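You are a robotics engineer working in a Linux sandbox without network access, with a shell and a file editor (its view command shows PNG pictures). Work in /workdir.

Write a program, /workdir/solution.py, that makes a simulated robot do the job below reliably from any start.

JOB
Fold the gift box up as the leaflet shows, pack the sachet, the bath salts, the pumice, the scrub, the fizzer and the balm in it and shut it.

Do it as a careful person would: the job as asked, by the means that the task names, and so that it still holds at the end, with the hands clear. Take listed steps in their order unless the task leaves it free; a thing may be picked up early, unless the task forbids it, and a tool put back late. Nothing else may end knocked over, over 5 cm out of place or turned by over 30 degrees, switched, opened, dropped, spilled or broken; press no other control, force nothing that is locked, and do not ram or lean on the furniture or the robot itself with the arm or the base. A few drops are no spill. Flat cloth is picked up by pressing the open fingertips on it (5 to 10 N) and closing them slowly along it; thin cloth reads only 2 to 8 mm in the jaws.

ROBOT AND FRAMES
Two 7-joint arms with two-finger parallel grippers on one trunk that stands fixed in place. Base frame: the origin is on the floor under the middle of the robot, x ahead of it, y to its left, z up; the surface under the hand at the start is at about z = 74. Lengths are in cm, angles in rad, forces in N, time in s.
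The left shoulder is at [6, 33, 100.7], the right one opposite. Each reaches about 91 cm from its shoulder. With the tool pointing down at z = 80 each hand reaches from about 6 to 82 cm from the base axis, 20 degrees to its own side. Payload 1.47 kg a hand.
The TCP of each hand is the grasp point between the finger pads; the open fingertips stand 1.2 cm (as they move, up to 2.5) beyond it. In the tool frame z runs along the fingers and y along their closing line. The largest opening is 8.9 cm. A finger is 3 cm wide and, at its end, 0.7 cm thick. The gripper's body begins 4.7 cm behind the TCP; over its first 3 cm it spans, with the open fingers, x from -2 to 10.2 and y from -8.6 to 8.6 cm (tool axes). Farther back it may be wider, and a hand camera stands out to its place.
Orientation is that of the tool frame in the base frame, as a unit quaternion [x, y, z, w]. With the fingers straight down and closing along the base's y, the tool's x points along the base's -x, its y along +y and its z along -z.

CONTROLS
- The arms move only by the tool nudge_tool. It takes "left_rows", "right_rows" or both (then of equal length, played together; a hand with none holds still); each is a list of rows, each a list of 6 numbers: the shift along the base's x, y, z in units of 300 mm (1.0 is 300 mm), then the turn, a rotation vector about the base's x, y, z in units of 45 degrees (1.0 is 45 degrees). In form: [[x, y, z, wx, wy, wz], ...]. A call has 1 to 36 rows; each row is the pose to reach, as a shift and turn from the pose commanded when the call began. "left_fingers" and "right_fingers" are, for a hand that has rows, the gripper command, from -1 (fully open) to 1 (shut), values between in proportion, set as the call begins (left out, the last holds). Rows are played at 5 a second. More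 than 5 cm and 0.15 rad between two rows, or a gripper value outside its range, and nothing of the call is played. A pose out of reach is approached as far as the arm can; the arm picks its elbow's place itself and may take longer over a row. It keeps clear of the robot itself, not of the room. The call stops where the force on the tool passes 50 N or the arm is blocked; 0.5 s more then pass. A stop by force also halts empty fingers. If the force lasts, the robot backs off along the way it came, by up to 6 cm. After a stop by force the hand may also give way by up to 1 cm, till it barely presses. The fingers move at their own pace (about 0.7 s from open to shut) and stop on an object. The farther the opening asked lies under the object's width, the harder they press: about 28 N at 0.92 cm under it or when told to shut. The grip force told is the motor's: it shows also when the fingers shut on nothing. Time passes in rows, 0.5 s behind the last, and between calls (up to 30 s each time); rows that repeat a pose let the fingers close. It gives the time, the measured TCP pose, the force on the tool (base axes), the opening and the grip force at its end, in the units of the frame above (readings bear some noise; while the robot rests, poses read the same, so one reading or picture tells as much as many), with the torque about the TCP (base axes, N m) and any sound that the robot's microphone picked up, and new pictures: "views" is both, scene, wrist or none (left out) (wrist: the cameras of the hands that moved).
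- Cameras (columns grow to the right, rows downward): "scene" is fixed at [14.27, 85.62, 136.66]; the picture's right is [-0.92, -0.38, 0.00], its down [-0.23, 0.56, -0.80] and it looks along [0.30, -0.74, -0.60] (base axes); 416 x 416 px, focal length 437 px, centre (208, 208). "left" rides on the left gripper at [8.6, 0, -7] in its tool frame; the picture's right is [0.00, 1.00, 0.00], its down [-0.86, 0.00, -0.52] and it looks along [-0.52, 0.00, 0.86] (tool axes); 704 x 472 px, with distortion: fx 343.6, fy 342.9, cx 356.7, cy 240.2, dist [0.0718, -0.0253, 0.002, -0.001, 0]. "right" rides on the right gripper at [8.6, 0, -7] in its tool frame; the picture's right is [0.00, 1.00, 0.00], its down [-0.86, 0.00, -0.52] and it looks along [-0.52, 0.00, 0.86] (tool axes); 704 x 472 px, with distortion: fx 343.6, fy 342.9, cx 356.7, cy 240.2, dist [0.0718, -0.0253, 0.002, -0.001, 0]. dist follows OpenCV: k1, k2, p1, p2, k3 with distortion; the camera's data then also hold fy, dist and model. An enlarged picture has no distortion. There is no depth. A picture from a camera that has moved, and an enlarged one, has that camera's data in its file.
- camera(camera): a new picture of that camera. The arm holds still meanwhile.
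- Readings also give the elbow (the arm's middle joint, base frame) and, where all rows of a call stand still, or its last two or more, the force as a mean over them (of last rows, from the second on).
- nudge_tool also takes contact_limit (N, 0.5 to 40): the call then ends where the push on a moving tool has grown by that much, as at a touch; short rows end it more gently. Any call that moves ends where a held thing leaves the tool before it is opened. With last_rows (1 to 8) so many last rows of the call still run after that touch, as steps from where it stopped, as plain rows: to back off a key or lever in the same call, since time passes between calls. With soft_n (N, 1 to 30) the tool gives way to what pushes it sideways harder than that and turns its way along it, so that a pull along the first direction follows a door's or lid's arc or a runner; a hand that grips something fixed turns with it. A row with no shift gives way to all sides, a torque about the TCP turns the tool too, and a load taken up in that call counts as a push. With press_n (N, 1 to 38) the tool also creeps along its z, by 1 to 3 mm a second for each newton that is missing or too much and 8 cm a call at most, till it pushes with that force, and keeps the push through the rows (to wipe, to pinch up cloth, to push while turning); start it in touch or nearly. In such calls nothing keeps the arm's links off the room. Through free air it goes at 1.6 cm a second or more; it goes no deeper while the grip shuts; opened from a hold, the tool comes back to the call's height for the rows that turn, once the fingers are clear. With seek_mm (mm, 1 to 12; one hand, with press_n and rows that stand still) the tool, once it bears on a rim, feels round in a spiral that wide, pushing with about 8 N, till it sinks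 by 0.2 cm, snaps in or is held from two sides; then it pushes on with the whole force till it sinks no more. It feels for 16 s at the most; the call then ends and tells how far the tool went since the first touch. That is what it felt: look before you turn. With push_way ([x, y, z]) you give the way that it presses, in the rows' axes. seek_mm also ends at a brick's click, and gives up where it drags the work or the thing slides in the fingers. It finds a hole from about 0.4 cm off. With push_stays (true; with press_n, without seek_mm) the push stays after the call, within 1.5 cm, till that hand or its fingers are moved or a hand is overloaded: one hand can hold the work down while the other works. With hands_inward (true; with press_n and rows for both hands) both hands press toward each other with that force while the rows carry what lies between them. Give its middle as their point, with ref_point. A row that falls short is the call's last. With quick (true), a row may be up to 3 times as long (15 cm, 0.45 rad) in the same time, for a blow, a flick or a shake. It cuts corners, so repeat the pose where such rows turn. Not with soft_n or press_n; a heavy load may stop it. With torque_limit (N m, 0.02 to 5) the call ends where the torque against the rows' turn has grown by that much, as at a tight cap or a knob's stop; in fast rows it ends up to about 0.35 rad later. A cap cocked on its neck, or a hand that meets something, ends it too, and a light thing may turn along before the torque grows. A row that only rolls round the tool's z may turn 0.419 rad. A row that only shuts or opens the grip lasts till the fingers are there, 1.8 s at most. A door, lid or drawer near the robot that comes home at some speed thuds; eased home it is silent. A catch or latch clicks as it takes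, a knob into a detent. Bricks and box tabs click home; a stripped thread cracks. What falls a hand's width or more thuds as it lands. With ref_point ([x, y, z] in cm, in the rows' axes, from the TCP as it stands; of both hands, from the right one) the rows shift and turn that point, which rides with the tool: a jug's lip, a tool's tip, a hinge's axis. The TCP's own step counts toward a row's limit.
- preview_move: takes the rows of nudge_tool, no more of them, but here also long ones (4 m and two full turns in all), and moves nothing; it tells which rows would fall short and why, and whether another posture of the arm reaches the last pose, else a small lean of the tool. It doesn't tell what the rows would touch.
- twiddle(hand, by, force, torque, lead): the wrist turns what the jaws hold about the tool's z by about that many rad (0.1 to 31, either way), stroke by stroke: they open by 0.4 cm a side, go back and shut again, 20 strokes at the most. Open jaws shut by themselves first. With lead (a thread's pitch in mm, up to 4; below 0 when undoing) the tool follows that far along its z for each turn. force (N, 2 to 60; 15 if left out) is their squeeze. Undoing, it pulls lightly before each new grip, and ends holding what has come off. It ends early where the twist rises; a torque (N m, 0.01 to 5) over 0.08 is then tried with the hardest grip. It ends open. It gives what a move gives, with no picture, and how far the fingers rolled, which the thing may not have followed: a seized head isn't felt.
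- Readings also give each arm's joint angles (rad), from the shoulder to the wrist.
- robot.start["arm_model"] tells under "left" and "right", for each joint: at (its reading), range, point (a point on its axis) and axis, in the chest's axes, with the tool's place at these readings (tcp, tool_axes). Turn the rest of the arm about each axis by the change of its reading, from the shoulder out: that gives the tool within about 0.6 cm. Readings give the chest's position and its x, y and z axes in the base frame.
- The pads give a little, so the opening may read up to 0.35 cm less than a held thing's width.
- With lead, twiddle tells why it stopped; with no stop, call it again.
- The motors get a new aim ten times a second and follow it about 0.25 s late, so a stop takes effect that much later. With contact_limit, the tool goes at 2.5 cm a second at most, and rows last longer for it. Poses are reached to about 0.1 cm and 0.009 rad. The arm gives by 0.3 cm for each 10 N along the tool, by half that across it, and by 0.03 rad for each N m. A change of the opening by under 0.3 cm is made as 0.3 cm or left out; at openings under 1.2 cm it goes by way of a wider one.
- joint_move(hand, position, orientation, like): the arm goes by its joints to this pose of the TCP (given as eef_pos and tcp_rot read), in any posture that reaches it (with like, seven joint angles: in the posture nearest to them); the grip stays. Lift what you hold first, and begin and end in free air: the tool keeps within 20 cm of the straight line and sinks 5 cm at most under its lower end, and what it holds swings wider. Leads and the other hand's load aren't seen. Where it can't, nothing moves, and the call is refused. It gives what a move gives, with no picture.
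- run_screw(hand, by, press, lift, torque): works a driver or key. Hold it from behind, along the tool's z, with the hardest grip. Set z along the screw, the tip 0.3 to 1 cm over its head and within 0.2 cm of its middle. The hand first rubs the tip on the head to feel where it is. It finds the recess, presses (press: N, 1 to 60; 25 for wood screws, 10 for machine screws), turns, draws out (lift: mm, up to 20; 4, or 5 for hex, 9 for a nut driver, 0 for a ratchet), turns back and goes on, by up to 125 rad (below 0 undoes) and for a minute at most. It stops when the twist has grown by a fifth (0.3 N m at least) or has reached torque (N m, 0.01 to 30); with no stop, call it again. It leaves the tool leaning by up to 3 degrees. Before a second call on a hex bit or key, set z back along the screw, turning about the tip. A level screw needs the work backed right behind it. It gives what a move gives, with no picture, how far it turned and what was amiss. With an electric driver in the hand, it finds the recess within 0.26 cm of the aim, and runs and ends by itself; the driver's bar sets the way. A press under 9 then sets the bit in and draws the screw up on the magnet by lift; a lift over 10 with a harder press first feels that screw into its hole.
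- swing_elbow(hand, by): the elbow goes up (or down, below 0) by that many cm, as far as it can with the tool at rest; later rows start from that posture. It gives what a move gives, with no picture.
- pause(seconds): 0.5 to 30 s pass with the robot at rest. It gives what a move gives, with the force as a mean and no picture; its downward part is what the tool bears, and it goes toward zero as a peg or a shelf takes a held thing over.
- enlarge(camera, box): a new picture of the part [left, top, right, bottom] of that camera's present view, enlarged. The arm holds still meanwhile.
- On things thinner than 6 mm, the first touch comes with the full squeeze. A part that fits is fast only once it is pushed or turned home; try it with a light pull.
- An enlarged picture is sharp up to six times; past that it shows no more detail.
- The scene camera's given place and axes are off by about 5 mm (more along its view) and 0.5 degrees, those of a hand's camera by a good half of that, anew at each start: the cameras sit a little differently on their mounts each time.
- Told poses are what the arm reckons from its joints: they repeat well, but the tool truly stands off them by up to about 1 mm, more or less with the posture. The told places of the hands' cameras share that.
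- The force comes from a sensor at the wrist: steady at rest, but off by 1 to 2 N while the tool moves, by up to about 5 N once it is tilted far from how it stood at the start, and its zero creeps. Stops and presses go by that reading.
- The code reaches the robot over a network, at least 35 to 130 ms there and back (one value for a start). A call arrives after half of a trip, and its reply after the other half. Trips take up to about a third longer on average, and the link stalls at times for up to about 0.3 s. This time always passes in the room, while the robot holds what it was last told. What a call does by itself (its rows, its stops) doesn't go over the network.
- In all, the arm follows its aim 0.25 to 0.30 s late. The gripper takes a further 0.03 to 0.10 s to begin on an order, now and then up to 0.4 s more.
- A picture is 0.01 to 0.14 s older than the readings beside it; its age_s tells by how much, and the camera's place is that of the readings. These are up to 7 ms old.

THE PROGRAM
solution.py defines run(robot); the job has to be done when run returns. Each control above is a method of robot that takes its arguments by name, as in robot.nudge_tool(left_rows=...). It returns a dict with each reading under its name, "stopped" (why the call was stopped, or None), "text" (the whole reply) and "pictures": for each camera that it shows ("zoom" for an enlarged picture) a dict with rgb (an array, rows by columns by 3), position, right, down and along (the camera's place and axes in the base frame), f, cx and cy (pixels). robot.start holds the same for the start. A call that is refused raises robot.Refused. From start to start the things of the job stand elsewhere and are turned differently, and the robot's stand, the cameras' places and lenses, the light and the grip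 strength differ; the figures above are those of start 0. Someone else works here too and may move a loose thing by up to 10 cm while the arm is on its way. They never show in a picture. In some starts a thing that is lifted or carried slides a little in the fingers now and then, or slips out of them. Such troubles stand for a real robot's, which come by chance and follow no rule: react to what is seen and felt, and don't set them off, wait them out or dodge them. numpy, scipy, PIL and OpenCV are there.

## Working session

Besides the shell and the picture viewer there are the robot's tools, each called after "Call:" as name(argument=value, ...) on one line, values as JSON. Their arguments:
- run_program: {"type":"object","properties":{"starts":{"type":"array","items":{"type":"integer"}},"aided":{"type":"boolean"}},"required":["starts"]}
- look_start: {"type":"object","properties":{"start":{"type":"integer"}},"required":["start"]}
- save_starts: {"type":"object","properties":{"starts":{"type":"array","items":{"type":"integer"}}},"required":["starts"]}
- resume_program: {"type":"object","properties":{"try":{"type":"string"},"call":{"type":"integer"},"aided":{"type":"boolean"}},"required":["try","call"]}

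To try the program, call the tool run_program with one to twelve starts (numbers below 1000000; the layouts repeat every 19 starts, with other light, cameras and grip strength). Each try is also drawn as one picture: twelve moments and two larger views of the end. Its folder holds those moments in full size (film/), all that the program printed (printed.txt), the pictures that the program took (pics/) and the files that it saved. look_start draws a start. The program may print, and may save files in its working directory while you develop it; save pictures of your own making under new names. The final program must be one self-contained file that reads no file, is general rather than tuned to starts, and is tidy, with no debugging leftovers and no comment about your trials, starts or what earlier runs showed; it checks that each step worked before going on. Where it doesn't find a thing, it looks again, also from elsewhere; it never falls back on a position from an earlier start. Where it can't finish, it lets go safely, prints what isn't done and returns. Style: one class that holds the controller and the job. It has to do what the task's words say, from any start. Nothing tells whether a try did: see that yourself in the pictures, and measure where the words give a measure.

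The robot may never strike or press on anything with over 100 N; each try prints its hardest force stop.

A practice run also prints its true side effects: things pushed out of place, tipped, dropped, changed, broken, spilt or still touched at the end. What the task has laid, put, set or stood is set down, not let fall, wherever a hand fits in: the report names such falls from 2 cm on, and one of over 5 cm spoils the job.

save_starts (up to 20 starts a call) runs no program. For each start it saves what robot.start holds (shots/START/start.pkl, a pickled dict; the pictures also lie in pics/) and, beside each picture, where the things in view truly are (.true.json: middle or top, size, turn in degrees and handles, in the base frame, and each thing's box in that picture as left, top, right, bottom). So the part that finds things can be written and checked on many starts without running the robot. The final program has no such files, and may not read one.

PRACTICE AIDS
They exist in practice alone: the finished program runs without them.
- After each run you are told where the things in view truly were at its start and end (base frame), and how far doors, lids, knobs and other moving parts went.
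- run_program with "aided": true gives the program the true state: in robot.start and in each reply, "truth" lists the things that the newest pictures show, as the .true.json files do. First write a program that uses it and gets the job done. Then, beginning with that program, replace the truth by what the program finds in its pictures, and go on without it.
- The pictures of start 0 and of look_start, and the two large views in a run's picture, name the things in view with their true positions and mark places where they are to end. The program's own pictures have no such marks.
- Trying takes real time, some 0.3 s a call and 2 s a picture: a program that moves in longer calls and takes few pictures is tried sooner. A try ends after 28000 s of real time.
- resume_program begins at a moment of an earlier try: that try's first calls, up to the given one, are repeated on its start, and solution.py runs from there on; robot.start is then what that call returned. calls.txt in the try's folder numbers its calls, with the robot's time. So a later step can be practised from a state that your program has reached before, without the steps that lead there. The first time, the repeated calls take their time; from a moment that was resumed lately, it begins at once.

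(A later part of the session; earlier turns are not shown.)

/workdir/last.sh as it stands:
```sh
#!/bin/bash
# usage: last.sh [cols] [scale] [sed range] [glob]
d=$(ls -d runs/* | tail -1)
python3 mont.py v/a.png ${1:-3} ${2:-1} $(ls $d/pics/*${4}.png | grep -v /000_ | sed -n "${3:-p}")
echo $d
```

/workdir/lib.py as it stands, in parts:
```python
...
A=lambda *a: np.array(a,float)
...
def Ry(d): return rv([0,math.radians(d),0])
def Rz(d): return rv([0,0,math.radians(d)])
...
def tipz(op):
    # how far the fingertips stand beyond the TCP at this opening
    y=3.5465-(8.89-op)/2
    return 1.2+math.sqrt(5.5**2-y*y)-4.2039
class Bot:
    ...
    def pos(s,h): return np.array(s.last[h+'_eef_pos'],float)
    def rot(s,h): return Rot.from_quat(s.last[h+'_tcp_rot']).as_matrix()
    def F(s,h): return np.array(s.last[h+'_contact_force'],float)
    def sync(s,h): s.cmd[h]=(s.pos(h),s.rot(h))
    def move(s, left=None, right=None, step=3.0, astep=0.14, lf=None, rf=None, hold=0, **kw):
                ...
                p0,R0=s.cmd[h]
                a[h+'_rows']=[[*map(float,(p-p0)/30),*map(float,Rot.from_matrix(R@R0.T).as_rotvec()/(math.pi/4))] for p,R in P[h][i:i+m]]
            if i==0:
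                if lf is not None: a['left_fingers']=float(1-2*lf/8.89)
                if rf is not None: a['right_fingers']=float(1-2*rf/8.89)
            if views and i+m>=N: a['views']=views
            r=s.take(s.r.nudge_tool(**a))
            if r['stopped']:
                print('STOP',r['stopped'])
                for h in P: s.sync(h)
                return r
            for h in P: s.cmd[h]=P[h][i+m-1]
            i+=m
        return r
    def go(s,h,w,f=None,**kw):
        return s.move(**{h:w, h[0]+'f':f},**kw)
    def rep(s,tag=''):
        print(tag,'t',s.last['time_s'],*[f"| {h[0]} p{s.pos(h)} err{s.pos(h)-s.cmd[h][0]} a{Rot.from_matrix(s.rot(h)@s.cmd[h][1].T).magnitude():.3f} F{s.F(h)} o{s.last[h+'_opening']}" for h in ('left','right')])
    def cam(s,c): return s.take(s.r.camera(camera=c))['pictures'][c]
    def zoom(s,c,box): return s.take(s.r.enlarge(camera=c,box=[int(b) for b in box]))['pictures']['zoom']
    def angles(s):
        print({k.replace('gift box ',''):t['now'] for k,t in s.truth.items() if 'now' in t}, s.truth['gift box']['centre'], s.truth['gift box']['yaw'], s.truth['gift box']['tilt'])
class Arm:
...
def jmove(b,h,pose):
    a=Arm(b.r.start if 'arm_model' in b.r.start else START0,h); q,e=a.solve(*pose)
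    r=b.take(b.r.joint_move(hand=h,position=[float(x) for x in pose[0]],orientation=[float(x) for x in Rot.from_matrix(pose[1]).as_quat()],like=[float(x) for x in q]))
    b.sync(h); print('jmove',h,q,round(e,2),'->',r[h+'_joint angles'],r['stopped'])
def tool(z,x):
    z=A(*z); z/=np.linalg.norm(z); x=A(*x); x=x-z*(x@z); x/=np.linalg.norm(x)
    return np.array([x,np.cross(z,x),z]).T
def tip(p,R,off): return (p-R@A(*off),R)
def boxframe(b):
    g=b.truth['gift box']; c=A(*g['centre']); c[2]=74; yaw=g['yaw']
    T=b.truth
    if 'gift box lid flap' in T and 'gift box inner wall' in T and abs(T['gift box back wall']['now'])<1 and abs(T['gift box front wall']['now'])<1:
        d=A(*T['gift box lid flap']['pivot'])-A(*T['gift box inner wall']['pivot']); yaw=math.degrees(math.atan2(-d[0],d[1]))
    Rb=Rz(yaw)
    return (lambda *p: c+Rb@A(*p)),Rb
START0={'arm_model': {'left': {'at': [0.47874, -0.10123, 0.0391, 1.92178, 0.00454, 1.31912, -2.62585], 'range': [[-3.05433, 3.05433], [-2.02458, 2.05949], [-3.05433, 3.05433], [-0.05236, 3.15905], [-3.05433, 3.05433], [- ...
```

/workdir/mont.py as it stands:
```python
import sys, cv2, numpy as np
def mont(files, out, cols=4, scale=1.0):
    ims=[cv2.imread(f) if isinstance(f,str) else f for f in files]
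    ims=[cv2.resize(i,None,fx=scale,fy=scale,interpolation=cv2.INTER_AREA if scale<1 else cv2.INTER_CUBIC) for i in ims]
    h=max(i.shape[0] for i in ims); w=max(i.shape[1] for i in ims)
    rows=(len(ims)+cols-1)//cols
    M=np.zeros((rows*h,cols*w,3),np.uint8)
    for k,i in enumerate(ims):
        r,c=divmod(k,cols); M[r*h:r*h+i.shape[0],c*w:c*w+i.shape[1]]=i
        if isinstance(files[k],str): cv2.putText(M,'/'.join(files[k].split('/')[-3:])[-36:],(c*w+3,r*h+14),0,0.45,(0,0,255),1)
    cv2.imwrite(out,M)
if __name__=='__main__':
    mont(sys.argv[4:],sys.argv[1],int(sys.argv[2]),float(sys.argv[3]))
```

View /workdir/v/a.png

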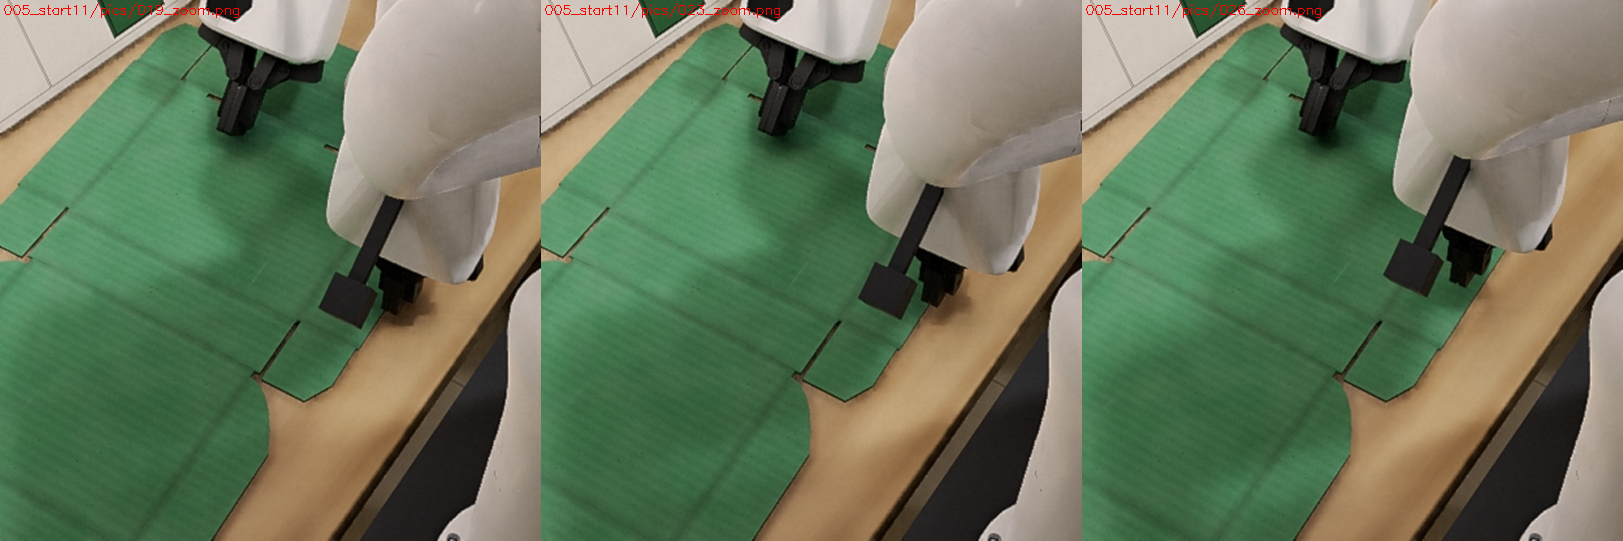

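```bash
cd /workdir; python3 - <<'E'
import re
s=open('lib.py').read()
s=s.replace('''print(tag,'t',s.last['time_s'],*[f"| {h[0]} p{s.pos(h)} err{s.pos(h)-s.cmd[h][0]} a{Rot.from_matrix(s.rot(h)@s.cmd[h][1].T).magnitude():.3f} F{s.F(h)} o{s.last[h+'_opening']}" for h in ('left','right')])''',
'''print(tag,*[f"| {h[0]} {s.Rb.T@(s.pos(h)+s.rot(h)[:,2]*tipz(s.last[h+'_opening'])-s.c)} e{np.linalg.norm(s.pos(h)-s.cmd[h][0]):.2f} F{(s.Rb.T@A(*s.last.get(h+'_mean force',s.F(h)))).round(1)} o{s.last[h+'_opening']}" for h in ('left','right')])''')
s=s.replace("    Rb=Rz(yaw)\n","    Rb=Rz(yaw); b.Rb=Rb; b.c=c\n")
s=s.replace("print('STOP',r['stopped'])","print('STOP',r['stopped'][:70])")
s=s.replace("print({k.replace('gift box ',''):t['now'] for k,t in s.truth.items() if 'now' in t}, s.truth","print('  ANG',*[''.join(w[0] for w in k.split()[2:])+('f' if k.endswith('flap') else '')+':'+str(int(t['now'])) for k,t in sorted(s.truth.items()) if 'now' in t and abs(t['now'])>0], s.truth")
open('lib.py','w').write(s)
E
cat > e2.py <<'E'
def run(robot):
    b=Bot(robot); B,Rb=boxframe(b)
    Rh=Rb@tool((0,math.sin(.7),-math.cos(.7)),(0,1,1))
    b.move(lf=0,rf=0)
    Rl=Rb@tool((0,0,-1),(0,1,0))
    T=(0,0,2.5)
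    jmove(b,'left',tip(B(-16,0,14),Rl,T))
    jmove(b,'right',tip(B(3,-4,8),Rh,T))
    b.move(left=tip(B(-16,0,0.6),Rl,T),right=tip(B(3,-4,1.6),Rh,T),hold=1); b.rep()
    r=b.go('right',b.cmd['right'],hold=8,press_n=15,push_way=[0,0,-1],push_stays=True); b.sync('right'); b.rep('hold')
    r=b.go('left',tip(B(-16,0,-0.6),Rl,T),step=0.1,contact_limit=2); b.rep('touch')
    z0=b.pos('left')[2]-2.5-74
    b.go('left',tip(B(-16,0,z0+0.05),Rl,T),hold=2); b.rep('up')
    for x in (-15.4,-15.2,-15.1,-15.0,-14.9,-14.8):
        b.go('left',tip(B(x,0,z0+0.05),Rl,T),hold=2); b.rep(x)
        if np.linalg.norm(b.F('left'))>4: break
    for a in (3,6,10,15,20,30,45):
        r=4.8; c=math.cos(math.radians(a)); s=math.sin(math.radians(a))
        b.go('left',tip(B(x+r-r*c,0,z0+0.05+r*s*0.9),Rl,T),hold=2); b.rep(a)
        if a in (10,20,45): b.zoom('scene',[140,130,350,340]); b.angles()
E
cat lib.py e2.py > solution.py
```

```text
(no output)
```

Call:
run_program(starts=[18], aided=true)

```text
start 18: the program ran to its end; ended at 34 s after 23 calls; force stops 0; side effects: gift box is still touched; picture: runs/006_start18/film.png
truly, at the start (base frame, cm): gift box middle [42.1, 22.1, 74.1], turned 5.0 degrees; sachet middle [61.7, -12.1, 75.6], turned -85.0 degrees; gift box inside top [42.1, 22.3, 74.3], turned 5.0 degrees; bath salts middle [44.2, -20.8, 75.7], turned -94.0 degrees; pumice middle [52.9, -12.0, 75.5], turned -89.0 degrees; scrub middle [44.1, -12.2, 75.6], turned -97.0 degrees; fizzer middle [61.8, -20.8, 75.6], turned -89.0 degrees; balm middle [53.0, -20.8, 75.4], turned -79.0 degrees; gift box front wall middle [43.1, 11.6, 74.1], turned to -0.0 degrees (shut 90.0, open 0.0); gift box wall top middle [43.3, 8.9, 74.1], turned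 to -0.0 degrees (shut 90.0, open 0.0); gift box left side middle [30.1, 21.0, 74.1], turned to 0.0 degrees (shut 90.0, open 0.0); gift box right side middle [54.1, 23.2, 74.1], turned to 0.0 degrees (shut 90.0, open 0.0); gift box inner wall middle [43.6, 6.2, 74.1], turned to 0.0 degrees (shut 90.0, open 0.0); gift box back wall middle [41.1, 32.7, 74.1], turned to -0.0 degrees (shut 90.0, open 0.0); gift box left front ear middle [31.1, 10.3, 74.1], turned to -0.0 degrees (shut 90.0, open 0.0); gift box right front ear middle [55.1, 12.5, 74.1], turned to -0.0 degrees (shut 90.0, open 0.0)
truly, at the end (base frame, cm): gift box middle [42.3, 22.3, 74.1], turned 5.0 degrees; sachet middle [61.7, -12.1, 75.6], turned -85.0 degrees; gift box inside top [42.3, 22.5, 74.3], turned 5.0 degrees; bath salts middle [44.2, -20.8, 75.7], turned -94.0 degrees; pumice middle [52.9, -12.0, 75.5], turned -89.0 degrees; scrub middle [44.1, -12.2, 75.6], turned -97.0 degrees; fizzer middle [61.8, -20.8, 75.6], turned -89.0 degrees; balm middle [53.0, -20.8, 75.4], turned -79.0 degrees; gift box left side middle [30.3, 21.2, 74.2], turned to 0.7 degrees (shut 90.0, open 0.0); gift box front wall middle [43.3, 11.8, 74.2], turned to 0.0 degrees (shut 90.0, open 0.0); gift box wall top middle [43.5, 9.1, 74.2], turned to -0.0 degrees (shut 90.0, open 0.0); gift box right front ear middle [55.3, 12.7, 74.2], turned to 0.0 degrees (shut 90.0, open 0.0); gift box right side middle [54.3, 23.4, 74.2], turned to 0.0 degrees (shut 90.0, open 0.0); gift box inner wall middle [43.8, 6.4, 74.2], turned to -0.0 degrees (shut 90.0, open 0.0); gift box left back ear middle [29.4, 31.7, 74.2], turned to 0.0 degrees (shut 90.0, open 0.0); gift box left front ear middle [31.3, 10.5, 74.2], turned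 to 0.0 degrees (shut 90.0, open 0.0)
truly, parts that move: gift box front wall turns from 90 (shut) to 0 (open) degrees: -0 at the start, -0 to -0 on the way, 0 at the end; gift box wall top turns from 90 (shut) to 0 (open) degrees: -0 at the start, -0 to -0 on the way, -0 at the end; gift box left side turns from 90 (shut) to 0 (open) degrees: 0 at the start, 0 to 2.1 on the way, 0.7 at the end; gift box right side turns from 90 (shut) to 0 (open) degrees: 0 at the start, 0 to 0 on the way, 0 at the end; gift box inner wall turns from 90 (shut) to 0 (open) degrees: 0 at the start, 0 to 0 on the way, -0 at the end; gift box back wall turns from 90 (shut) to 0 (open) degrees: -0 at the start, -0 to -0 on the way, -0 at the end; gift box left front ear turns from 90 (shut) to 0 (open) degrees: -0 at the start, -0 to -0 on the way, 0 at the end; gift box right front ear turns from 90 (shut) to 0 (open) degrees: -0 at the start, -0 to -0 on the way, 0 at the end
jmove left [ 0.55 -0.82  0.    2.88  0.    1.08  2.2 ] 0.0 -> [0.506, -0.824, 0.042, 2.883, 0.035, 1.08, 2.175] None
jmove right [ 0.8   0.52  0.    1.87  1.15  0.56 -1.81] 0.0 -> [0.817, 0.518, -0.017, 1.868, 1.161, 0.571, -1.812] None
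 | l [-15.98   0.01   0.65] e0.04 F[ 0.2 -0.3 -0.1] o0.0 | r [ 3.09 -4.    1.68] e0.10 F[ 2.   0.  -0.2] o0.0
hold | l [-15.98   0.     0.68] e0.01 F[-0.1 -0.2  0. ] o0.0 | r [ 3.15 -3.88  1.23] e0.00 F[-0.9 -2.9 12.4] o0.0
STOP stopped in row 9 (left hand): the force on the tool changed by as much
touch | l [-16.03  -0.05   0.03] e0.00 F[-0.2 -0.3  0.1] o0.0 | r [ 3.16 -3.88  1.23] e0.00 F[-1.3 -3.4 15.6] o0.0
up | l [-15.99   0.08   0.03] e0.10 F[-0.1 -0.1  0.1] o0.0 | r [ 3.16 -3.88  1.23] e0.00 F[-1.3 -3.4 15.6] o0.0
-15.4 | l [-15.36   0.02   0.05] e0.05 F[-0.1  0.1 -0.2] o0.0 | r [ 3.16 -3.87  1.23] e0.01 F[-1.3 -3.4 15.6] o0.0
-15.2 | l [-15.19   0.08   0.06] e0.09 F[-0.2  0.1  0.2] o0.0 | r [ 3.16 -3.87  1.23] e0.01 F[-1.2 -3.3 15.6] o0.0
-15.1 | l [-15.09   0.01   0.08] e0.01 F[-0.   0.1  0.3] o0.0 | r [ 3.16 -3.87  1.23] e0.01 F[-1.2 -3.3 15.5] o0.0
-15.0 | l [-14.99   0.05   0.02] e0.08 F[-0.8 -0.1  0.5] o0.0 | r [ 3.17 -3.87  1.23] e0.01 F[-1.1 -3.2 15.5] o0.0
-14.9 | l [-14.96   0.07   0.02] e0.11 F[-2.  -0.3  0.1] o0.0 | r [ 3.18 -3.86  1.23] e0.03 F[-1.1 -3.2 15.4] o0.0
-14.8 | l [-14.87   0.08   0.02] e0.11 F[-3.8  0.8  1.1] o0.0 | r [ 3.21 -3.85  1.23] e0.06 F[-0.4 -2.9 15.1] o0.0
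3 | l [-14.88   0.08   0.19] e0.17 F[-2.3  1.1 -0.8] o0.0 | r [ 3.23 -3.85  1.25] e0.08 F[-0.4 -3.  15.2] o0.0
6 | l [-14.71   0.01   0.52] e0.06 F[-0.9  0.3 -0.4] o0.0 | r [ 3.26 -3.83  1.26] e0.10 F[-0.1 -2.6 15. ] o0.0
10 | l [-14.65   0.05   0.84] e0.10 F[ 0.2  0.1 -0. ] o0.0 | r [ 3.26 -3.83  1.26] e0.10 F[-0.1 -2.5 14.9] o0.0
  ANG ls:0 [42.3, 22.3, 74.1] 5.0 0
15 | l [-14.58   0.06   1.15] e0.09 F[ 0.1 -0.1  0. ] o0.0 | r [ 3.26 -3.83  1.26] e0.10 F[-0.  -2.5 14.9] o0.0
20 | l [-14.47  -0.03   1.59] e0.05 F[-0.1  0.2  0.1] o0.0 | r [ 3.26 -3.83  1.26] e0.10 F[ 0.  -2.5 14.9] o0.0
  ANG ls:0 [42.3, 22.3, 74.1] 5.0 0
30 | l [-14.1    0.06   2.22] e0.09 F[-0.   0.1 -0.2] o0.0 | r [ 3.26 -3.83  1.26] e0.10 F[ 0.  -2.4 14.9] o0.0
45 | l [-13.28   0.08   3.13] e0.14 F[-0.   0.1  0.4] o0.0 | r [ 3.26 -3.83  1.26] e0.10 F[ 0.1 -2.4 14.8] o0.0
  ANG ls:0 [42.3, 22.3, 74.1] 5.0 0
```

```bash
cd /workdir; ./last.sh 3 1.3; cat $(ls -d runs/* | tail -1)/printed.txt | cut -c1-260 | head -12
```

```text
runs/006_start18
jmove left [ 0.55 -0.82  0.    2.88  0.    1.08  2.2 ] 0.0 -> [0.506, -0.824, 0.042, 2.883, 0.035, 1.08, 2.175] None
jmove right [ 0.8   0.52  0.    1.87  1.15  0.56 -1.81] 0.0 -> [0.817, 0.518, -0.017, 1.868, 1.161, 0.571, -1.812] None
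 | l [-15.98   0.01   0.65] e0.04 F[ 0.2 -0.3 -0.1] o0.0 | r [ 3.09 -4.    1.68] e0.10 F[ 2.   0.  -0.2] o0.0
hold | l [-15.98   0.     0.68] e0.01 F[-0.1 -0.2  0. ] o0.0 | r [ 3.15 -3.88  1.23] e0.00 F[-0.9 -2.9 12.4] o0.0
STOP stopped in row 9 (left hand): the force on the tool changed by as much
touch | l [-16.03  -0.05   0.03] e0.00 F[-0.2 -0.3  0.1] o0.0 | r [ 3.16 -3.88  1.23] e0.00 F[-1.3 -3.4 15.6] o0.0
up | l [-15.99   0.08   0.03] e0.10 F[-0.1 -0.1  0.1] o0.0 | r [ 3.16 -3.88  1.23] e0.00 F[-1.3 -3.4 15.6] o0.0
-15.4 | l [-15.36   0.02   0.05] e0.05 F[-0.1  0.1 -0.2] o0.0 | r [ 3.16 -3.87  1.23] e0.01 F[-1.3 -3.4 15.6] o0.0
-15.2 | l [-15.19   0.08   0.06] e0.09 F[-0.2  0.1  0.2] o0.0 | r [ 3.16 -3.87  1.23] e0.01 F[-1.2 -3.3 15.6] o0.0
-15.1 | l [-15.09   0.01   0.08] e0.01 F[-0.   0.1  0.3] o0.0 | r [ 3.16 -3.87  1.23] e0.01 F[-1.2 -3.3 15.5] o0.0
-15.0 | l [-14.99   0.05   0.02] e0.08 F[-0.8 -0.1  0.5] o0.0 | r [ 3.17 -3.87  1.23] e0.01 F[-1.1 -3.2 15.5] o0.0
-14.9 | l [-14.96   0.07   0.02] e0.11 F[-2.  -0.3  0.1] o0.0 | r [ 3.18 -3.86  1.23] e0.03 F[-1.1 -3.2 15.4] o0.0
```

View /workdir/v/a.png

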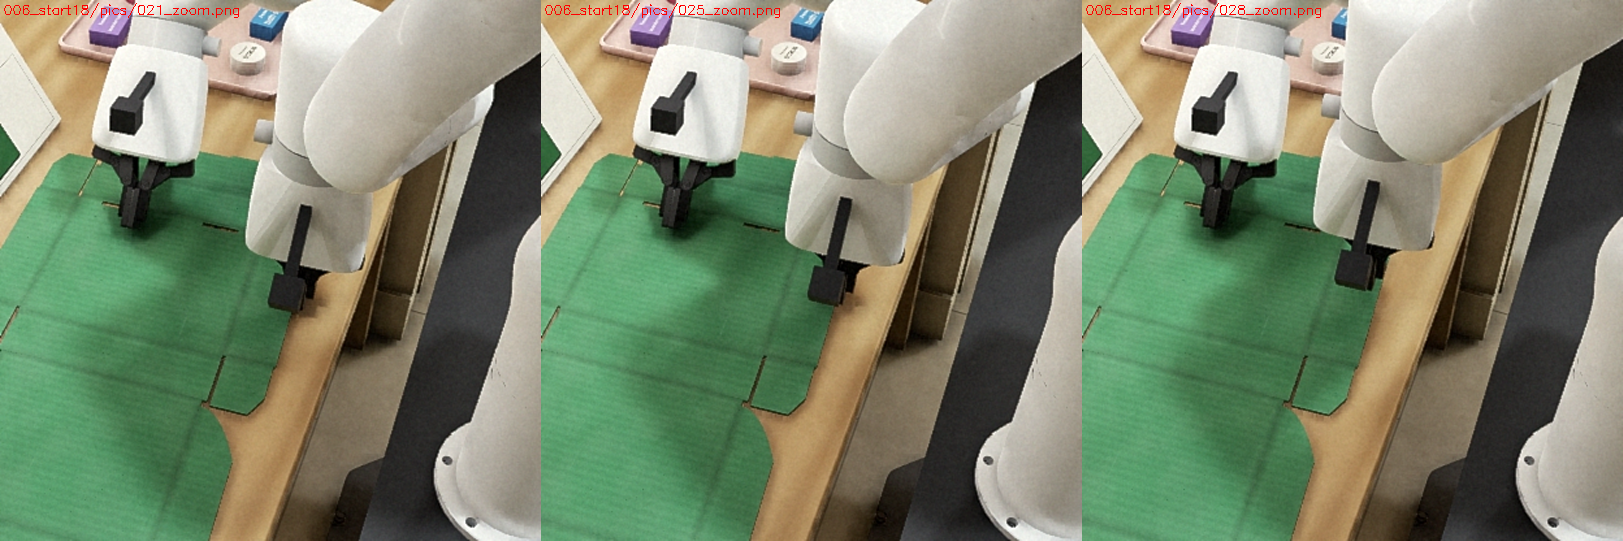

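```bash
cd /workdir; cat > e2.py <<'E'
def run(robot):
    b=Bot(robot); B,Rb=boxframe(b)
    Rh=Rb@tool((0,math.sin(.7),-math.cos(.7)),(0,1,1))
    b.move(lf=8.89,rf=0)
    Rl=Rb@tool((0,0,-1),(0,1,0))
    T=(0,0,2.5)
    P=(0,-4.445,1.2)
    jmove(b,'left',tip(B(-16,0,14),Rl,P))
    jmove(b,'right',tip(B(5,-4,8),Rh,T))
    b.move(right=tip(B(5,-4,1.6),Rh,T),hold=1); b.rep()
    r=b.go('right',b.cmd['right'],hold=8,press_n=20,push_way=[0,0,-1],push_stays=True); b.sync('right'); b.rep('hold')
    def pp(): return Rb.T@(b.pos('left')+b.rot('left')@A(*P)-b.c)
    def rep(t): print(t,pp(),Rb.T@A(*b.last.get('left_mean force',b.F('left'))))
    for phi,over in ((5,0.3),(12,0.3),(12,0.6)):
        print('phi',phi,over)
        Rl=Rb@Ry(-phi)@tool((0,0,-1),(0,1,0))
        b.go('left',tip(B(-15.5,0,0.8),Rl,P),hold=1)
        r=b.go('left',tip(B(-15.5,0,-0.6),Rl,P),step=0.1,contact_limit=2); rep('touch')
        z0=pp()[2]
        b.go('left',tip(B(-13.5,0,z0),Rl,P),step=0.1,contact_limit=3); rep('edge')
        x=pp()[0]+over
        b.go('left',tip(B(x,0,z0),Rl,P),hold=2); rep('load')
        for a in (4,8,12,16,20,25):
            r=4.8; c=math.cos(math.radians(a)); s=math.sin(math.radians(a))
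            b.go('left',tip(B(x+r-r*c,0,z0+r*s),Rl,P),hold=2); rep(a)
        b.zoom('left',[200,150,704,472]); b.cam('right'); b.angles()
        b.go('left',tip(B(-15.5,0,2),Rl,P),hold=1); b.cam('right'); b.angles()
E
cat lib.py e2.py > solution.py
```

```text
(no output)
```

Call:
run_program(starts=[18], aided=true)

```text
start 18: the program ran to its end; ended at 59 s after 47 calls; force stops 0; side effects: gift box is still touched; picture: runs/007_start18/film.png
truly, at the start (base frame, cm): gift box middle [42.1, 22.1, 74.1], turned 5.0 degrees; sachet middle [61.7, -12.1, 75.6], turned -85.0 degrees; gift box inside top [42.1, 22.3, 74.3], turned 5.0 degrees; bath salts middle [44.2, -20.8, 75.7], turned -94.0 degrees; pumice middle [52.9, -12.0, 75.5], turned -89.0 degrees; scrub middle [44.1, -12.2, 75.6], turned -97.0 degrees; fizzer middle [61.8, -20.8, 75.6], turned -89.0 degrees; balm middle [53.0, -20.8, 75.4], turned -79.0 degrees; gift box front wall middle [43.1, 11.6, 74.1], turned to -0.0 degrees (shut 90.0, open 0.0); gift box wall top middle [43.3, 8.9, 74.1], turned to -0.0 degrees (shut 90.0, open 0.0); gift box left side middle [30.1, 21.0, 74.1], turned to 0.0 degrees (shut 90.0, open 0.0); gift box right side middle [54.1, 23.2, 74.1], turned to 0.0 degrees (shut 90.0, open 0.0); gift box inner wall middle [43.6, 6.2, 74.1], turned to 0.0 degrees (shut 90.0, open 0.0); gift box back wall middle [41.1, 32.7, 74.1], turned to -0.0 degrees (shut 90.0, open 0.0); gift box left front ear middle [31.1, 10.3, 74.1], turned to -0.0 degrees (shut 90.0, open 0.0); gift box right front ear middle [55.1, 12.5, 74.1], turned to -0.0 degrees (shut 90.0, open 0.0)
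truly, at the end (base frame, cm): gift box middle [42.3, 22.4, 74.1], turned 6.0 degrees; sachet middle [61.7, -12.1, 75.6], turned -85.0 degrees; gift box inside top [42.3, 22.6, 74.3], turned 6.0 degrees; bath salts middle [44.2, -20.8, 75.7], turned -94.0 degrees; pumice middle [52.9, -12.0, 75.5], turned -89.0 degrees; scrub middle [44.1, -12.2, 75.6], turned -97.0 degrees; fizzer middle [61.8, -20.8, 75.6], turned -89.0 degrees; balm middle [53.0, -20.8, 75.4], turned -79.0 degrees; gift box left side middle [30.3, 21.2, 74.2], turned to 0.0 degrees (shut 90.0, open 0.0); gift box front wall middle [43.4, 11.9, 74.2], turned to 0.0 degrees (shut 90.0, open 0.0); gift box right front ear middle [55.4, 12.9, 74.2], turned to 0.0 degrees (shut 90.0, open 0.0); gift box wall top middle [43.6, 9.2, 74.2], turned to -0.0 degrees (shut 90.0, open 0.0); gift box right side middle [54.4, 23.6, 74.2], turned to 0.0 degrees (shut 90.0, open 0.0); gift box left front ear middle [31.4, 10.6, 74.2], turned to 0.0 degrees (shut 90.0, open 0.0); gift box left back ear middle [29.3, 31.7, 74.2], turned to 0.0 degrees (shut 90.0, open 0.0); gift box inner wall middle [43.9, 6.5, 74.2], turned to -0.0 degrees (shut 90.0, open 0.0)
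truly, parts that move: gift box front wall turns from 90 (shut) to 0 (open) degrees: -0 at the start, -0 to -0 on the way, 0 at the end; gift box wall top turns from 90 (shut) to 0 (open) degrees: -0 at the start, -0 to -0 on the way, -0 at the end; gift box left side turns from 90 (shut) to 0 (open) degrees: 0 at the start, 0 to 0 on the way, 0 at the end; gift box right side turns from 90 (shut) to 0 (open) degrees: 0 at the start, 0 to 0 on the way, 0 at the end; gift box inner wall turns from 90 (shut) to 0 (open) degrees: 0 at the start, 0 to 0 on the way, -0 at the end; gift box back wall turns from 90 (shut) to 0 (open) degrees: -0 at the start, -0 to -0 on the way, 0 at the end; gift box left front ear turns from 90 (shut) to 0 (open) degrees: -0 at the start, -0 to -0 on the way, 0 at the end; gift box right front ear turns from 90 (shut) to 0 (open) degrees: -0 at the start, -0 to -0 on the way, 0 at the end
jmove left [ 0.45 -0.61  0.    2.81 -0.    0.94  2.11] 0.0 -> [0.44, -0.616, 0.009, 2.812, 0.009, 0.944, 2.101] None
jmove right [ 0.77  0.56  0.    1.8   1.11  0.59 -1.78] 0.0 -> [0.747, 0.56, 0.03, 1.803, 1.094, 0.585, -1.78] None
 | l [-11.57   0.02  14.04] e0.02 F[-0.2  0.2  0.2] o8.88 | r [ 4.98 -4.06  1.69] e0.05 F[ 1.8 -0.4  0.1] o0.0
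hold | l [-11.6   -0.    14.06] e0.05 F[-0.2  0.2  0.2] o8.88 | r [ 5.18 -3.89  1.27] e0.00 F[-2.5 -4.7 15.8] o0.0
phi 5 0.3
STOP stopped in row 10 (left hand): the force on the tool changed by as muc
touch [-15.52  -0.06   0.06] [ 0.17 -0.32  0.5 ]
STOP stopped in row 6 (left hand): the force on the tool changed by as much
edge [-15.23  -0.07   0.08] [0.33 0.37 0.2 ]
load [-14.96   0.07   0.05] [-0.55  0.57  2.45]
4 [-14.89   0.06   0.39] [0.01 0.21 0.12]
8 [-14.84   0.07   0.68] [-0.16  0.1  -0.04]
12 [-14.8    0.06   1.03] [0.06 0.21 0.13]
16 [-14.71   0.08   1.36] [0.01 0.22 0.05]
20 [-14.62   0.04   1.66] [-0.04  0.12  0.42]
25 [-14.45   0.03   2.06] [-0.16  0.06  0.11]
  ANG [42.3, 22.4, 74.1] 5.0 0
  ANG [42.3, 22.4, 74.1] 5.0 0
phi 12 0.3
STOP stopped in row 9 (left hand): the force on the tool changed by as much
touch [-15.5   -0.06   0.13] [0.33 0.37 1.2 ]
STOP stopped in row 5 (left hand): the force on the tool changed by as much
edge [-15.19  -0.     0.06] [-2.28  2.61  6.5 ]
load [-14.97  -0.04  -0.02] [-9.09  1.57 16.58]
4 [-14.87  -0.01   0.44] [0.08 0.11 0.61]
8 [-14.88  -0.     0.8 ] [0.28 0.21 0.5 ]
12 [-14.79   0.02   1.17] [0.26 0.23 0.54]
16 [-14.7    0.04   1.48] [0.17 0.16 0.35]
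20 [-14.58   0.06   1.81] [0.23 0.26 0.56]
25 [-14.37   0.01   2.2 ] [0.14 0.16 0.51]
  ANG [42.3, 22.4, 74.1] 5.0 0
  ANG [42.3, 22.4, 74.1] 5.0 0
phi 12 0.6
STOP stopped in row 9 (left hand): the force on the tool changed by as much
touch [-15.48   0.07   0.13] [0.2  1.09 2.4 ]
STOP stopped in row 2 (left hand): the force on the tool changed by as much
edge [-15.44   0.05   0.14] [0.87 0.73 1.7 ]
load [-14.8   -0.07   0.08] [-6.69  1.76 13.16]
4 [-14.85  -0.04   0.45] [0.11 0.3  0.32]
8 [-14.87  -0.07   0.76] [0.31 0.18 0.48]
12 [-14.75  -0.06   1.12] [0.2  0.01 0.29]
16 [-14.67  -0.02   1.43] [0.2  0.35 0.3 ]
20 [-14.62  -0.01   1.74] [0.06 0.18 0.42]
25 [-14.43  -0.1    2.14] [0.33 0.01 0.41]
  ANG [42.3, 22.4, 74.1] 6.0 0
  ANG [42.3, 22.4, 74.1] 6.0 0
```

```bash
cd /workdir; ./last.sh 3 0.8
```

```text
runs/007_start18
```

View /workdir/v/a.png

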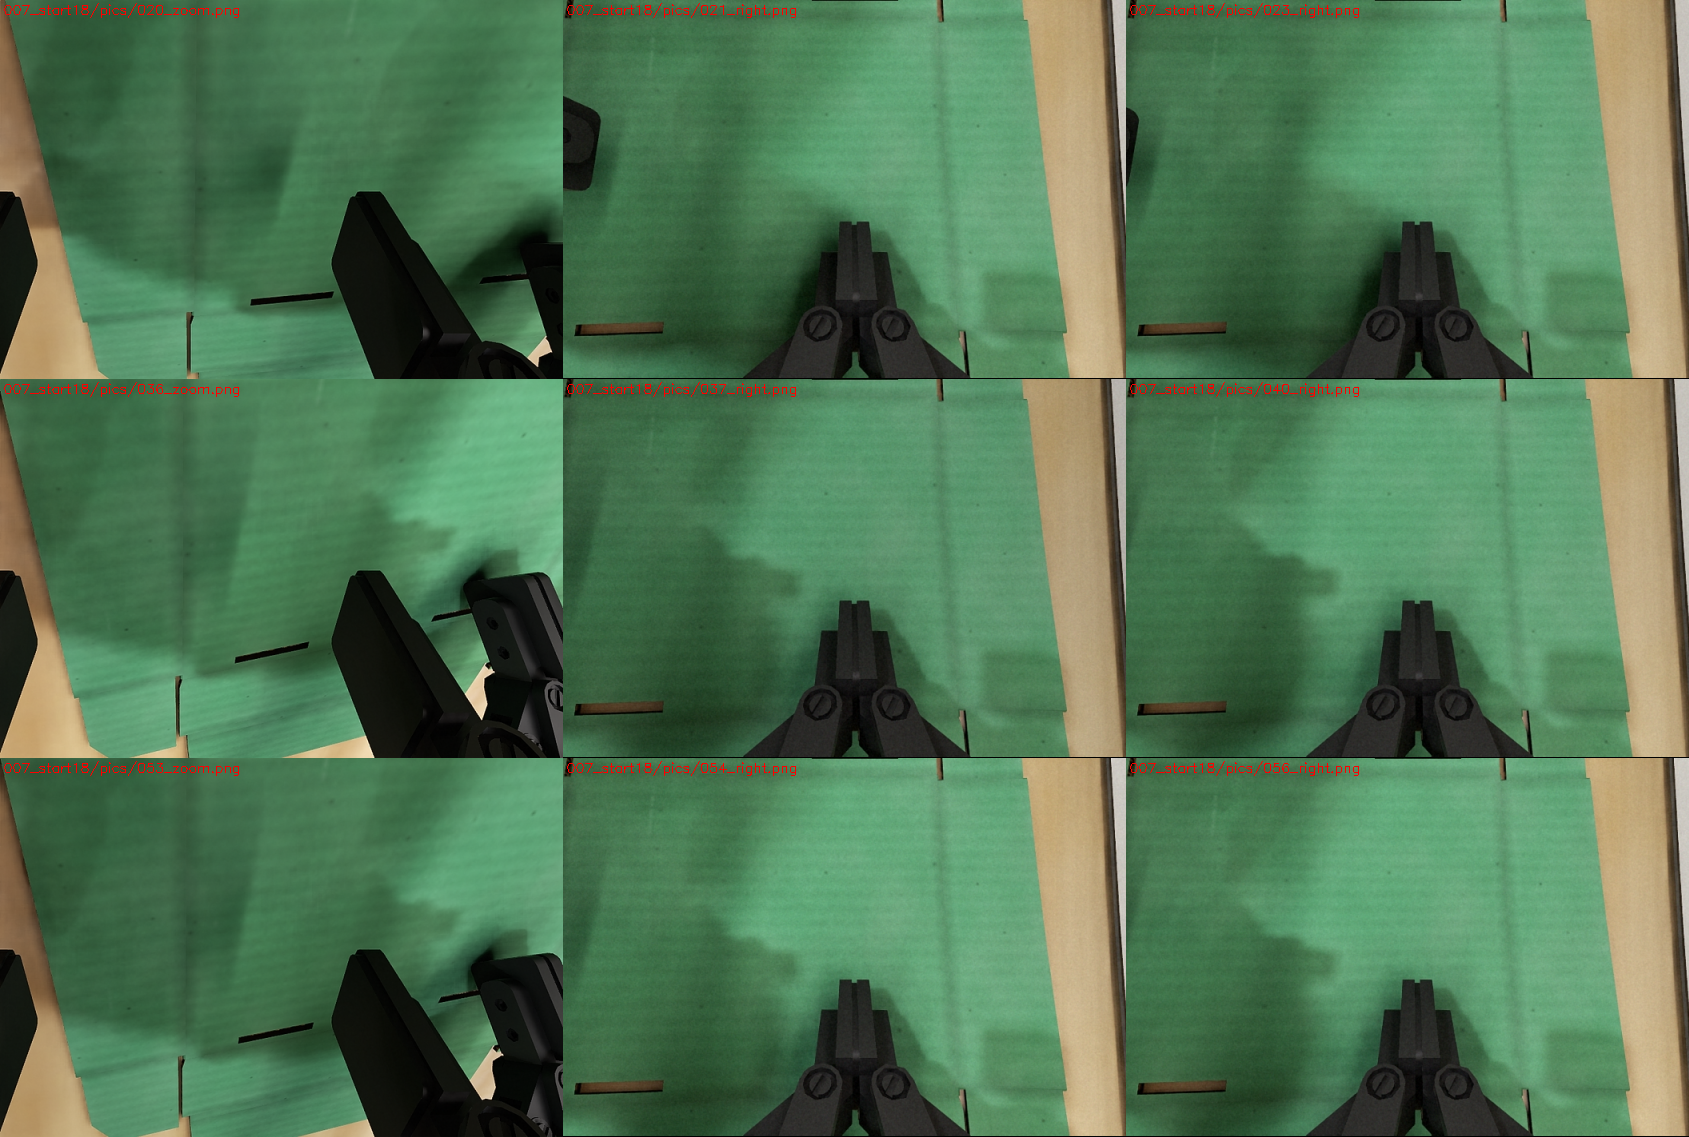

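```bash
cd /workdir; cat > e2.py <<'E'
def run(robot):
    b=Bot(robot); B,Rb=boxframe(b)
    Rh=Rb@tool((0,math.sin(.7),-math.cos(.7)),(0,1,1))
    b.move(lf=8.89,rf=0)
    Rl=Rb@tool((0,0,-1),(0,1,0))
    T=(0,0,2.5)
    P=(0,-4.445,1.2)
    jmove(b,'left',tip(B(-16,0,14),Rl,P))
    jmove(b,'right',tip(B(5,-4,8),Rh,T))
    b.move(right=tip(B(5,-4,1.6),Rh,T),hold=1); b.rep()
    r=b.go('right',b.cmd['right'],hold=8,press_n=20,push_way=[0,0,-1],push_stays=True); b.sync('right'); b.rep('hold')
    def pp(): return Rb.T@(b.pos('left')+b.rot('left')@A(*P)-b.c)
    def rep(t): print(t,pp(),Rb.T@A(*b.last.get('left_mean force',b.F('left'))))
    for phi,over in ((4,0.25),(4,0.5),(10,0.4)):
        print('phi',phi,over)
        Rl=Rb@Ry(-phi)@tool((0,0,-1),(0,1,0))
        b.go('left',tip(B(-15,0,0.8),Rl,P),hold=1)
        r=b.go('left',tip(B(-15,0,-0.6),Rl,P),step=0.1,contact_limit=2); rep('touch')
        z0=pp()[2]+0.09
        b.go('left',tip(B(-14.8,0,z0),Rl,P),hold=2); rep('up')
        b.go('left',tip(B(-13.5,0,z0),Rl,P),step=0.1,contact_limit=3); rep('edge')
        x=pp()[0]+over
        b.go('left',tip(B(x,0,z0),Rl,P),hold=2); rep('load')
        for a in (4,8,12,16,20,25):
            r=4.8; c=math.cos(math.radians(a)); s=math.sin(math.radians(a))
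            b.go('left',tip(B(x+r-r*c,0,z0+r*s),Rl,P),hold=2); rep(a)
        b.cam('left'); b.angles()
        b.go('left',tip(B(-15.5,0,2),Rl,P),hold=1); b.cam('left'); b.angles()
E
cat lib.py e2.py > solution.py
```

```text
(no output)
```

Call:
run_program(starts=[18], aided=true)

```text
start 18: the program ran to its end; ended at 64 s after 47 calls; force stops 0; side effects: gift box is still touched; picture: runs/008_start18/film.png
truly, at the start (base frame, cm): gift box middle [42.1, 22.1, 74.1], turned 5.0 degrees; sachet middle [61.7, -12.1, 75.6], turned -85.0 degrees; gift box inside top [42.1, 22.3, 74.3], turned 5.0 degrees; bath salts middle [44.2, -20.8, 75.7], turned -94.0 degrees; pumice middle [52.9, -12.0, 75.5], turned -89.0 degrees; scrub middle [44.1, -12.2, 75.6], turned -97.0 degrees; fizzer middle [61.8, -20.8, 75.6], turned -89.0 degrees; balm middle [53.0, -20.8, 75.4], turned -79.0 degrees; gift box front wall middle [43.1, 11.6, 74.1], turned to -0.0 degrees (shut 90.0, open 0.0); gift box wall top middle [43.3, 8.9, 74.1], turned to -0.0 degrees (shut 90.0, open 0.0); gift box left side middle [30.1, 21.0, 74.1], turned to 0.0 degrees (shut 90.0, open 0.0); gift box right side middle [54.1, 23.2, 74.1], turned to 0.0 degrees (shut 90.0, open 0.0); gift box inner wall middle [43.6, 6.2, 74.1], turned to 0.0 degrees (shut 90.0, open 0.0); gift box back wall middle [41.1, 32.7, 74.1], turned to -0.0 degrees (shut 90.0, open 0.0); gift box left front ear middle [31.1, 10.3, 74.1], turned to -0.0 degrees (shut 90.0, open 0.0); gift box right front ear middle [55.1, 12.5, 74.1], turned to -0.0 degrees (shut 90.0, open 0.0)
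truly, at the end (base frame, cm): gift box middle [42.3, 22.4, 74.1], turned 6.0 degrees; sachet middle [61.7, -12.1, 75.6], turned -85.0 degrees; gift box inside top [42.3, 22.5, 74.3], turned 6.0 degrees; bath salts middle [44.2, -20.8, 75.7], turned -94.0 degrees; scrub middle [44.1, -12.2, 75.6], turned -97.0 degrees; gift box left side middle [30.3, 21.2, 74.1], turned to -0.0 degrees (shut 90.0, open 0.0); gift box front wall middle [43.3, 11.8, 74.2], turned to 0.0 degrees (shut 90.0, open 0.0); gift box right front ear middle [55.4, 12.8, 74.2], turned to 0.0 degrees (shut 90.0, open 0.0); gift box wall top middle [43.6, 9.1, 74.2], turned to -0.0 degrees (shut 90.0, open 0.0); gift box right side middle [54.3, 23.5, 74.2], turned to 0.0 degrees (shut 90.0, open 0.0); gift box left back ear middle [29.3, 31.7, 74.2], turned to 0.0 degrees (shut 90.0, open 0.0); gift box left front ear middle [31.4, 10.5, 74.2], turned to 0.0 degrees (shut 90.0, open 0.0); gift box inner wall middle [43.9, 6.4, 74.2], turned to -0.0 degrees (shut 90.0, open 0.0); gift box back wall middle [41.3, 32.9, 74.1], turned to 0.0 degrees (shut 90.0, open 0.0); gift box right back ear middle [53.3, 34.0, 74.2], turned to 0.0 degrees (shut 90.0, open 0.0); gift box left lid wing middle [29.3, 42.1, 74.2], turned to 0.0 degrees (shut 90.0, open 0.0)
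truly, parts that move: gift box front wall turns from 90 (shut) to 0 (open) degrees: -0 at the start, -0 to -0 on the way, 0 at the end; gift box wall top turns from 90 (shut) to 0 (open) degrees: -0 at the start, -0 to -0 on the way, -0 at the end; gift box left side turns from 90 (shut) to 0 (open) degrees: 0 at the start, 0 to 0 on the way, -0 at the end; gift box right side turns from 90 (shut) to 0 (open) degrees: 0 at the start, 0 to 0 on the way, 0 at the end; gift box inner wall turns from 90 (shut) to 0 (open) degrees: 0 at the start, 0 to 0 on the way, -0 at the end; gift box back wall turns from 90 (shut) to 0 (open) degrees: -0 at the start, -0 to -0 on the way, 0 at the end; gift box left front ear turns from 90 (shut) to 0 (open) degrees: -0 at the start, -0 to -0 on the way, 0 at the end; gift box right front ear turns from 90 (shut) to 0 (open) degrees: -0 at the start, -0 to -0 on the way, 0 at the end
jmove left [ 0.45 -0.61  0.    2.81 -0.    0.94  2.11] 0.0 -> [0.44, -0.616, 0.009, 2.812, 0.009, 0.944, 2.101] None
jmove right [ 0.77  0.56  0.    1.8   1.11  0.59 -1.78] 0.0 -> [0.742, 0.56, 0.04, 1.805, 1.084, 0.571, -1.772] None
 | l [-11.57   0.02  14.04] e0.02 F[-0.2  0.2  0.5] o8.88 | r [ 4.96 -4.03  1.73] e0.07 F[ 2.   0.  -0.1] o0.0
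hold | l [-11.6   -0.    14.06] e0.05 F[-0.2  0.   0.2] o8.88 | r [ 5.03 -3.85  1.28] e0.00 F[-2.7 -4.4 16.1] o0.0
phi 4 0.25
STOP stopped in row 10 (left hand): the force on the tool changed by as muc
touch [-15.04  -0.06   0.05] [0.01 0.1  0.3 ]
up [-14.73   0.02   0.11] [-0.09  0.1  -0.01]
STOP stopped in row 8 (left hand): the force on the tool changed by as much
edge [-14.2    0.06   0.24] [-0.88  1.38  3.8 ]
load [-14.12   0.05   0.25] [-3.42  2.9   8.04]
4 [-13.98  -0.08   0.38] [ 0.07 -0.17  0.05]
8 [-13.92  -0.03   0.69] [-0.07  0.06  0.09]
12 [-13.83  -0.04   1.02] [-0.03  0.06  0.14]
16 [-13.79  -0.05   1.34] [-0.02  0.15  0.19]
20 [-13.73  -0.01   1.67] [0.23 0.11 0.27]
25 [-13.51  -0.03   2.06] [0.11 0.14 0.1 ]
  ANG [42.3, 22.3, 74.1] 5.0 0
  ANG [42.3, 22.3, 74.1] 5.0 0
phi 4 0.5
STOP stopped in row 9 (left hand): the force on the tool changed by as much
touch [-15.    -0.07   0.06] [-0.09  0.11  0.6 ]
up [-14.87   0.02   0.1 ] [-0.07  0.07  0.18]
STOP stopped in row 8 (left hand): the force on the tool changed by as much
edge [-14.17   0.03   0.18] [-0.1   1.11  3.1 ]
load [-13.87  -0.06   0.27] [-4.67  0.89  7.82]
4 [-13.69  -0.02   0.47] [0.06 0.09 0.09]
8 [-13.74  -0.02   0.78] [0.12 0.14 0.17]
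12 [-13.65  -0.01   1.09] [0.24 0.18 0.14]
16 [-13.56   0.03   1.43] [ 0.19 -0.02  0.3 ]
20 [-13.4    0.     1.71] [0.05 0.14 0.3 ]
25 [-13.24  -0.     2.13] [0.2  0.22 0.14]
  ANG [42.3, 22.3, 74.1] 5.0 0
  ANG [42.3, 22.3, 74.1] 5.0 0
phi 10 0.4
STOP stopped in row 9 (left hand): the force on the tool changed by as much
touch [-14.96  -0.01   0.1 ] [0.42 0.26 1.  ]
up [-14.77   0.05   0.17] [0.21 0.3  0.39]
STOP stopped in row 5 (left hand): the force on the tool changed by as much
edge [-14.48   0.04   0.09] [0.43 0.36 0.7 ]
load [-14.1    0.01   0.3 ] [-0.37  0.08  1.38]
4 [-14.13   0.04   0.59] [0.32 0.08 0.38]
8 [-14.04   0.03   0.89] [0.36 0.06 0.27]
12 [-14.01   0.03   1.27] [0.23 0.24 0.4 ]
16 [-13.88  -0.03   1.63] [0.18 0.26 0.22]
20 [-13.83   0.01   1.95] [0.3  0.36 0.38]
25 [-13.65  -0.01   2.3 ] [0.14 0.2  0.19]
  ANG [42.3, 22.4, 74.1] 6.0 0
  ANG [42.3, 22.4, 74.1] 6.0 0
```

```bash
cd /workdir; ./last.sh 3 0.7
```

```text
runs/008_start18
```

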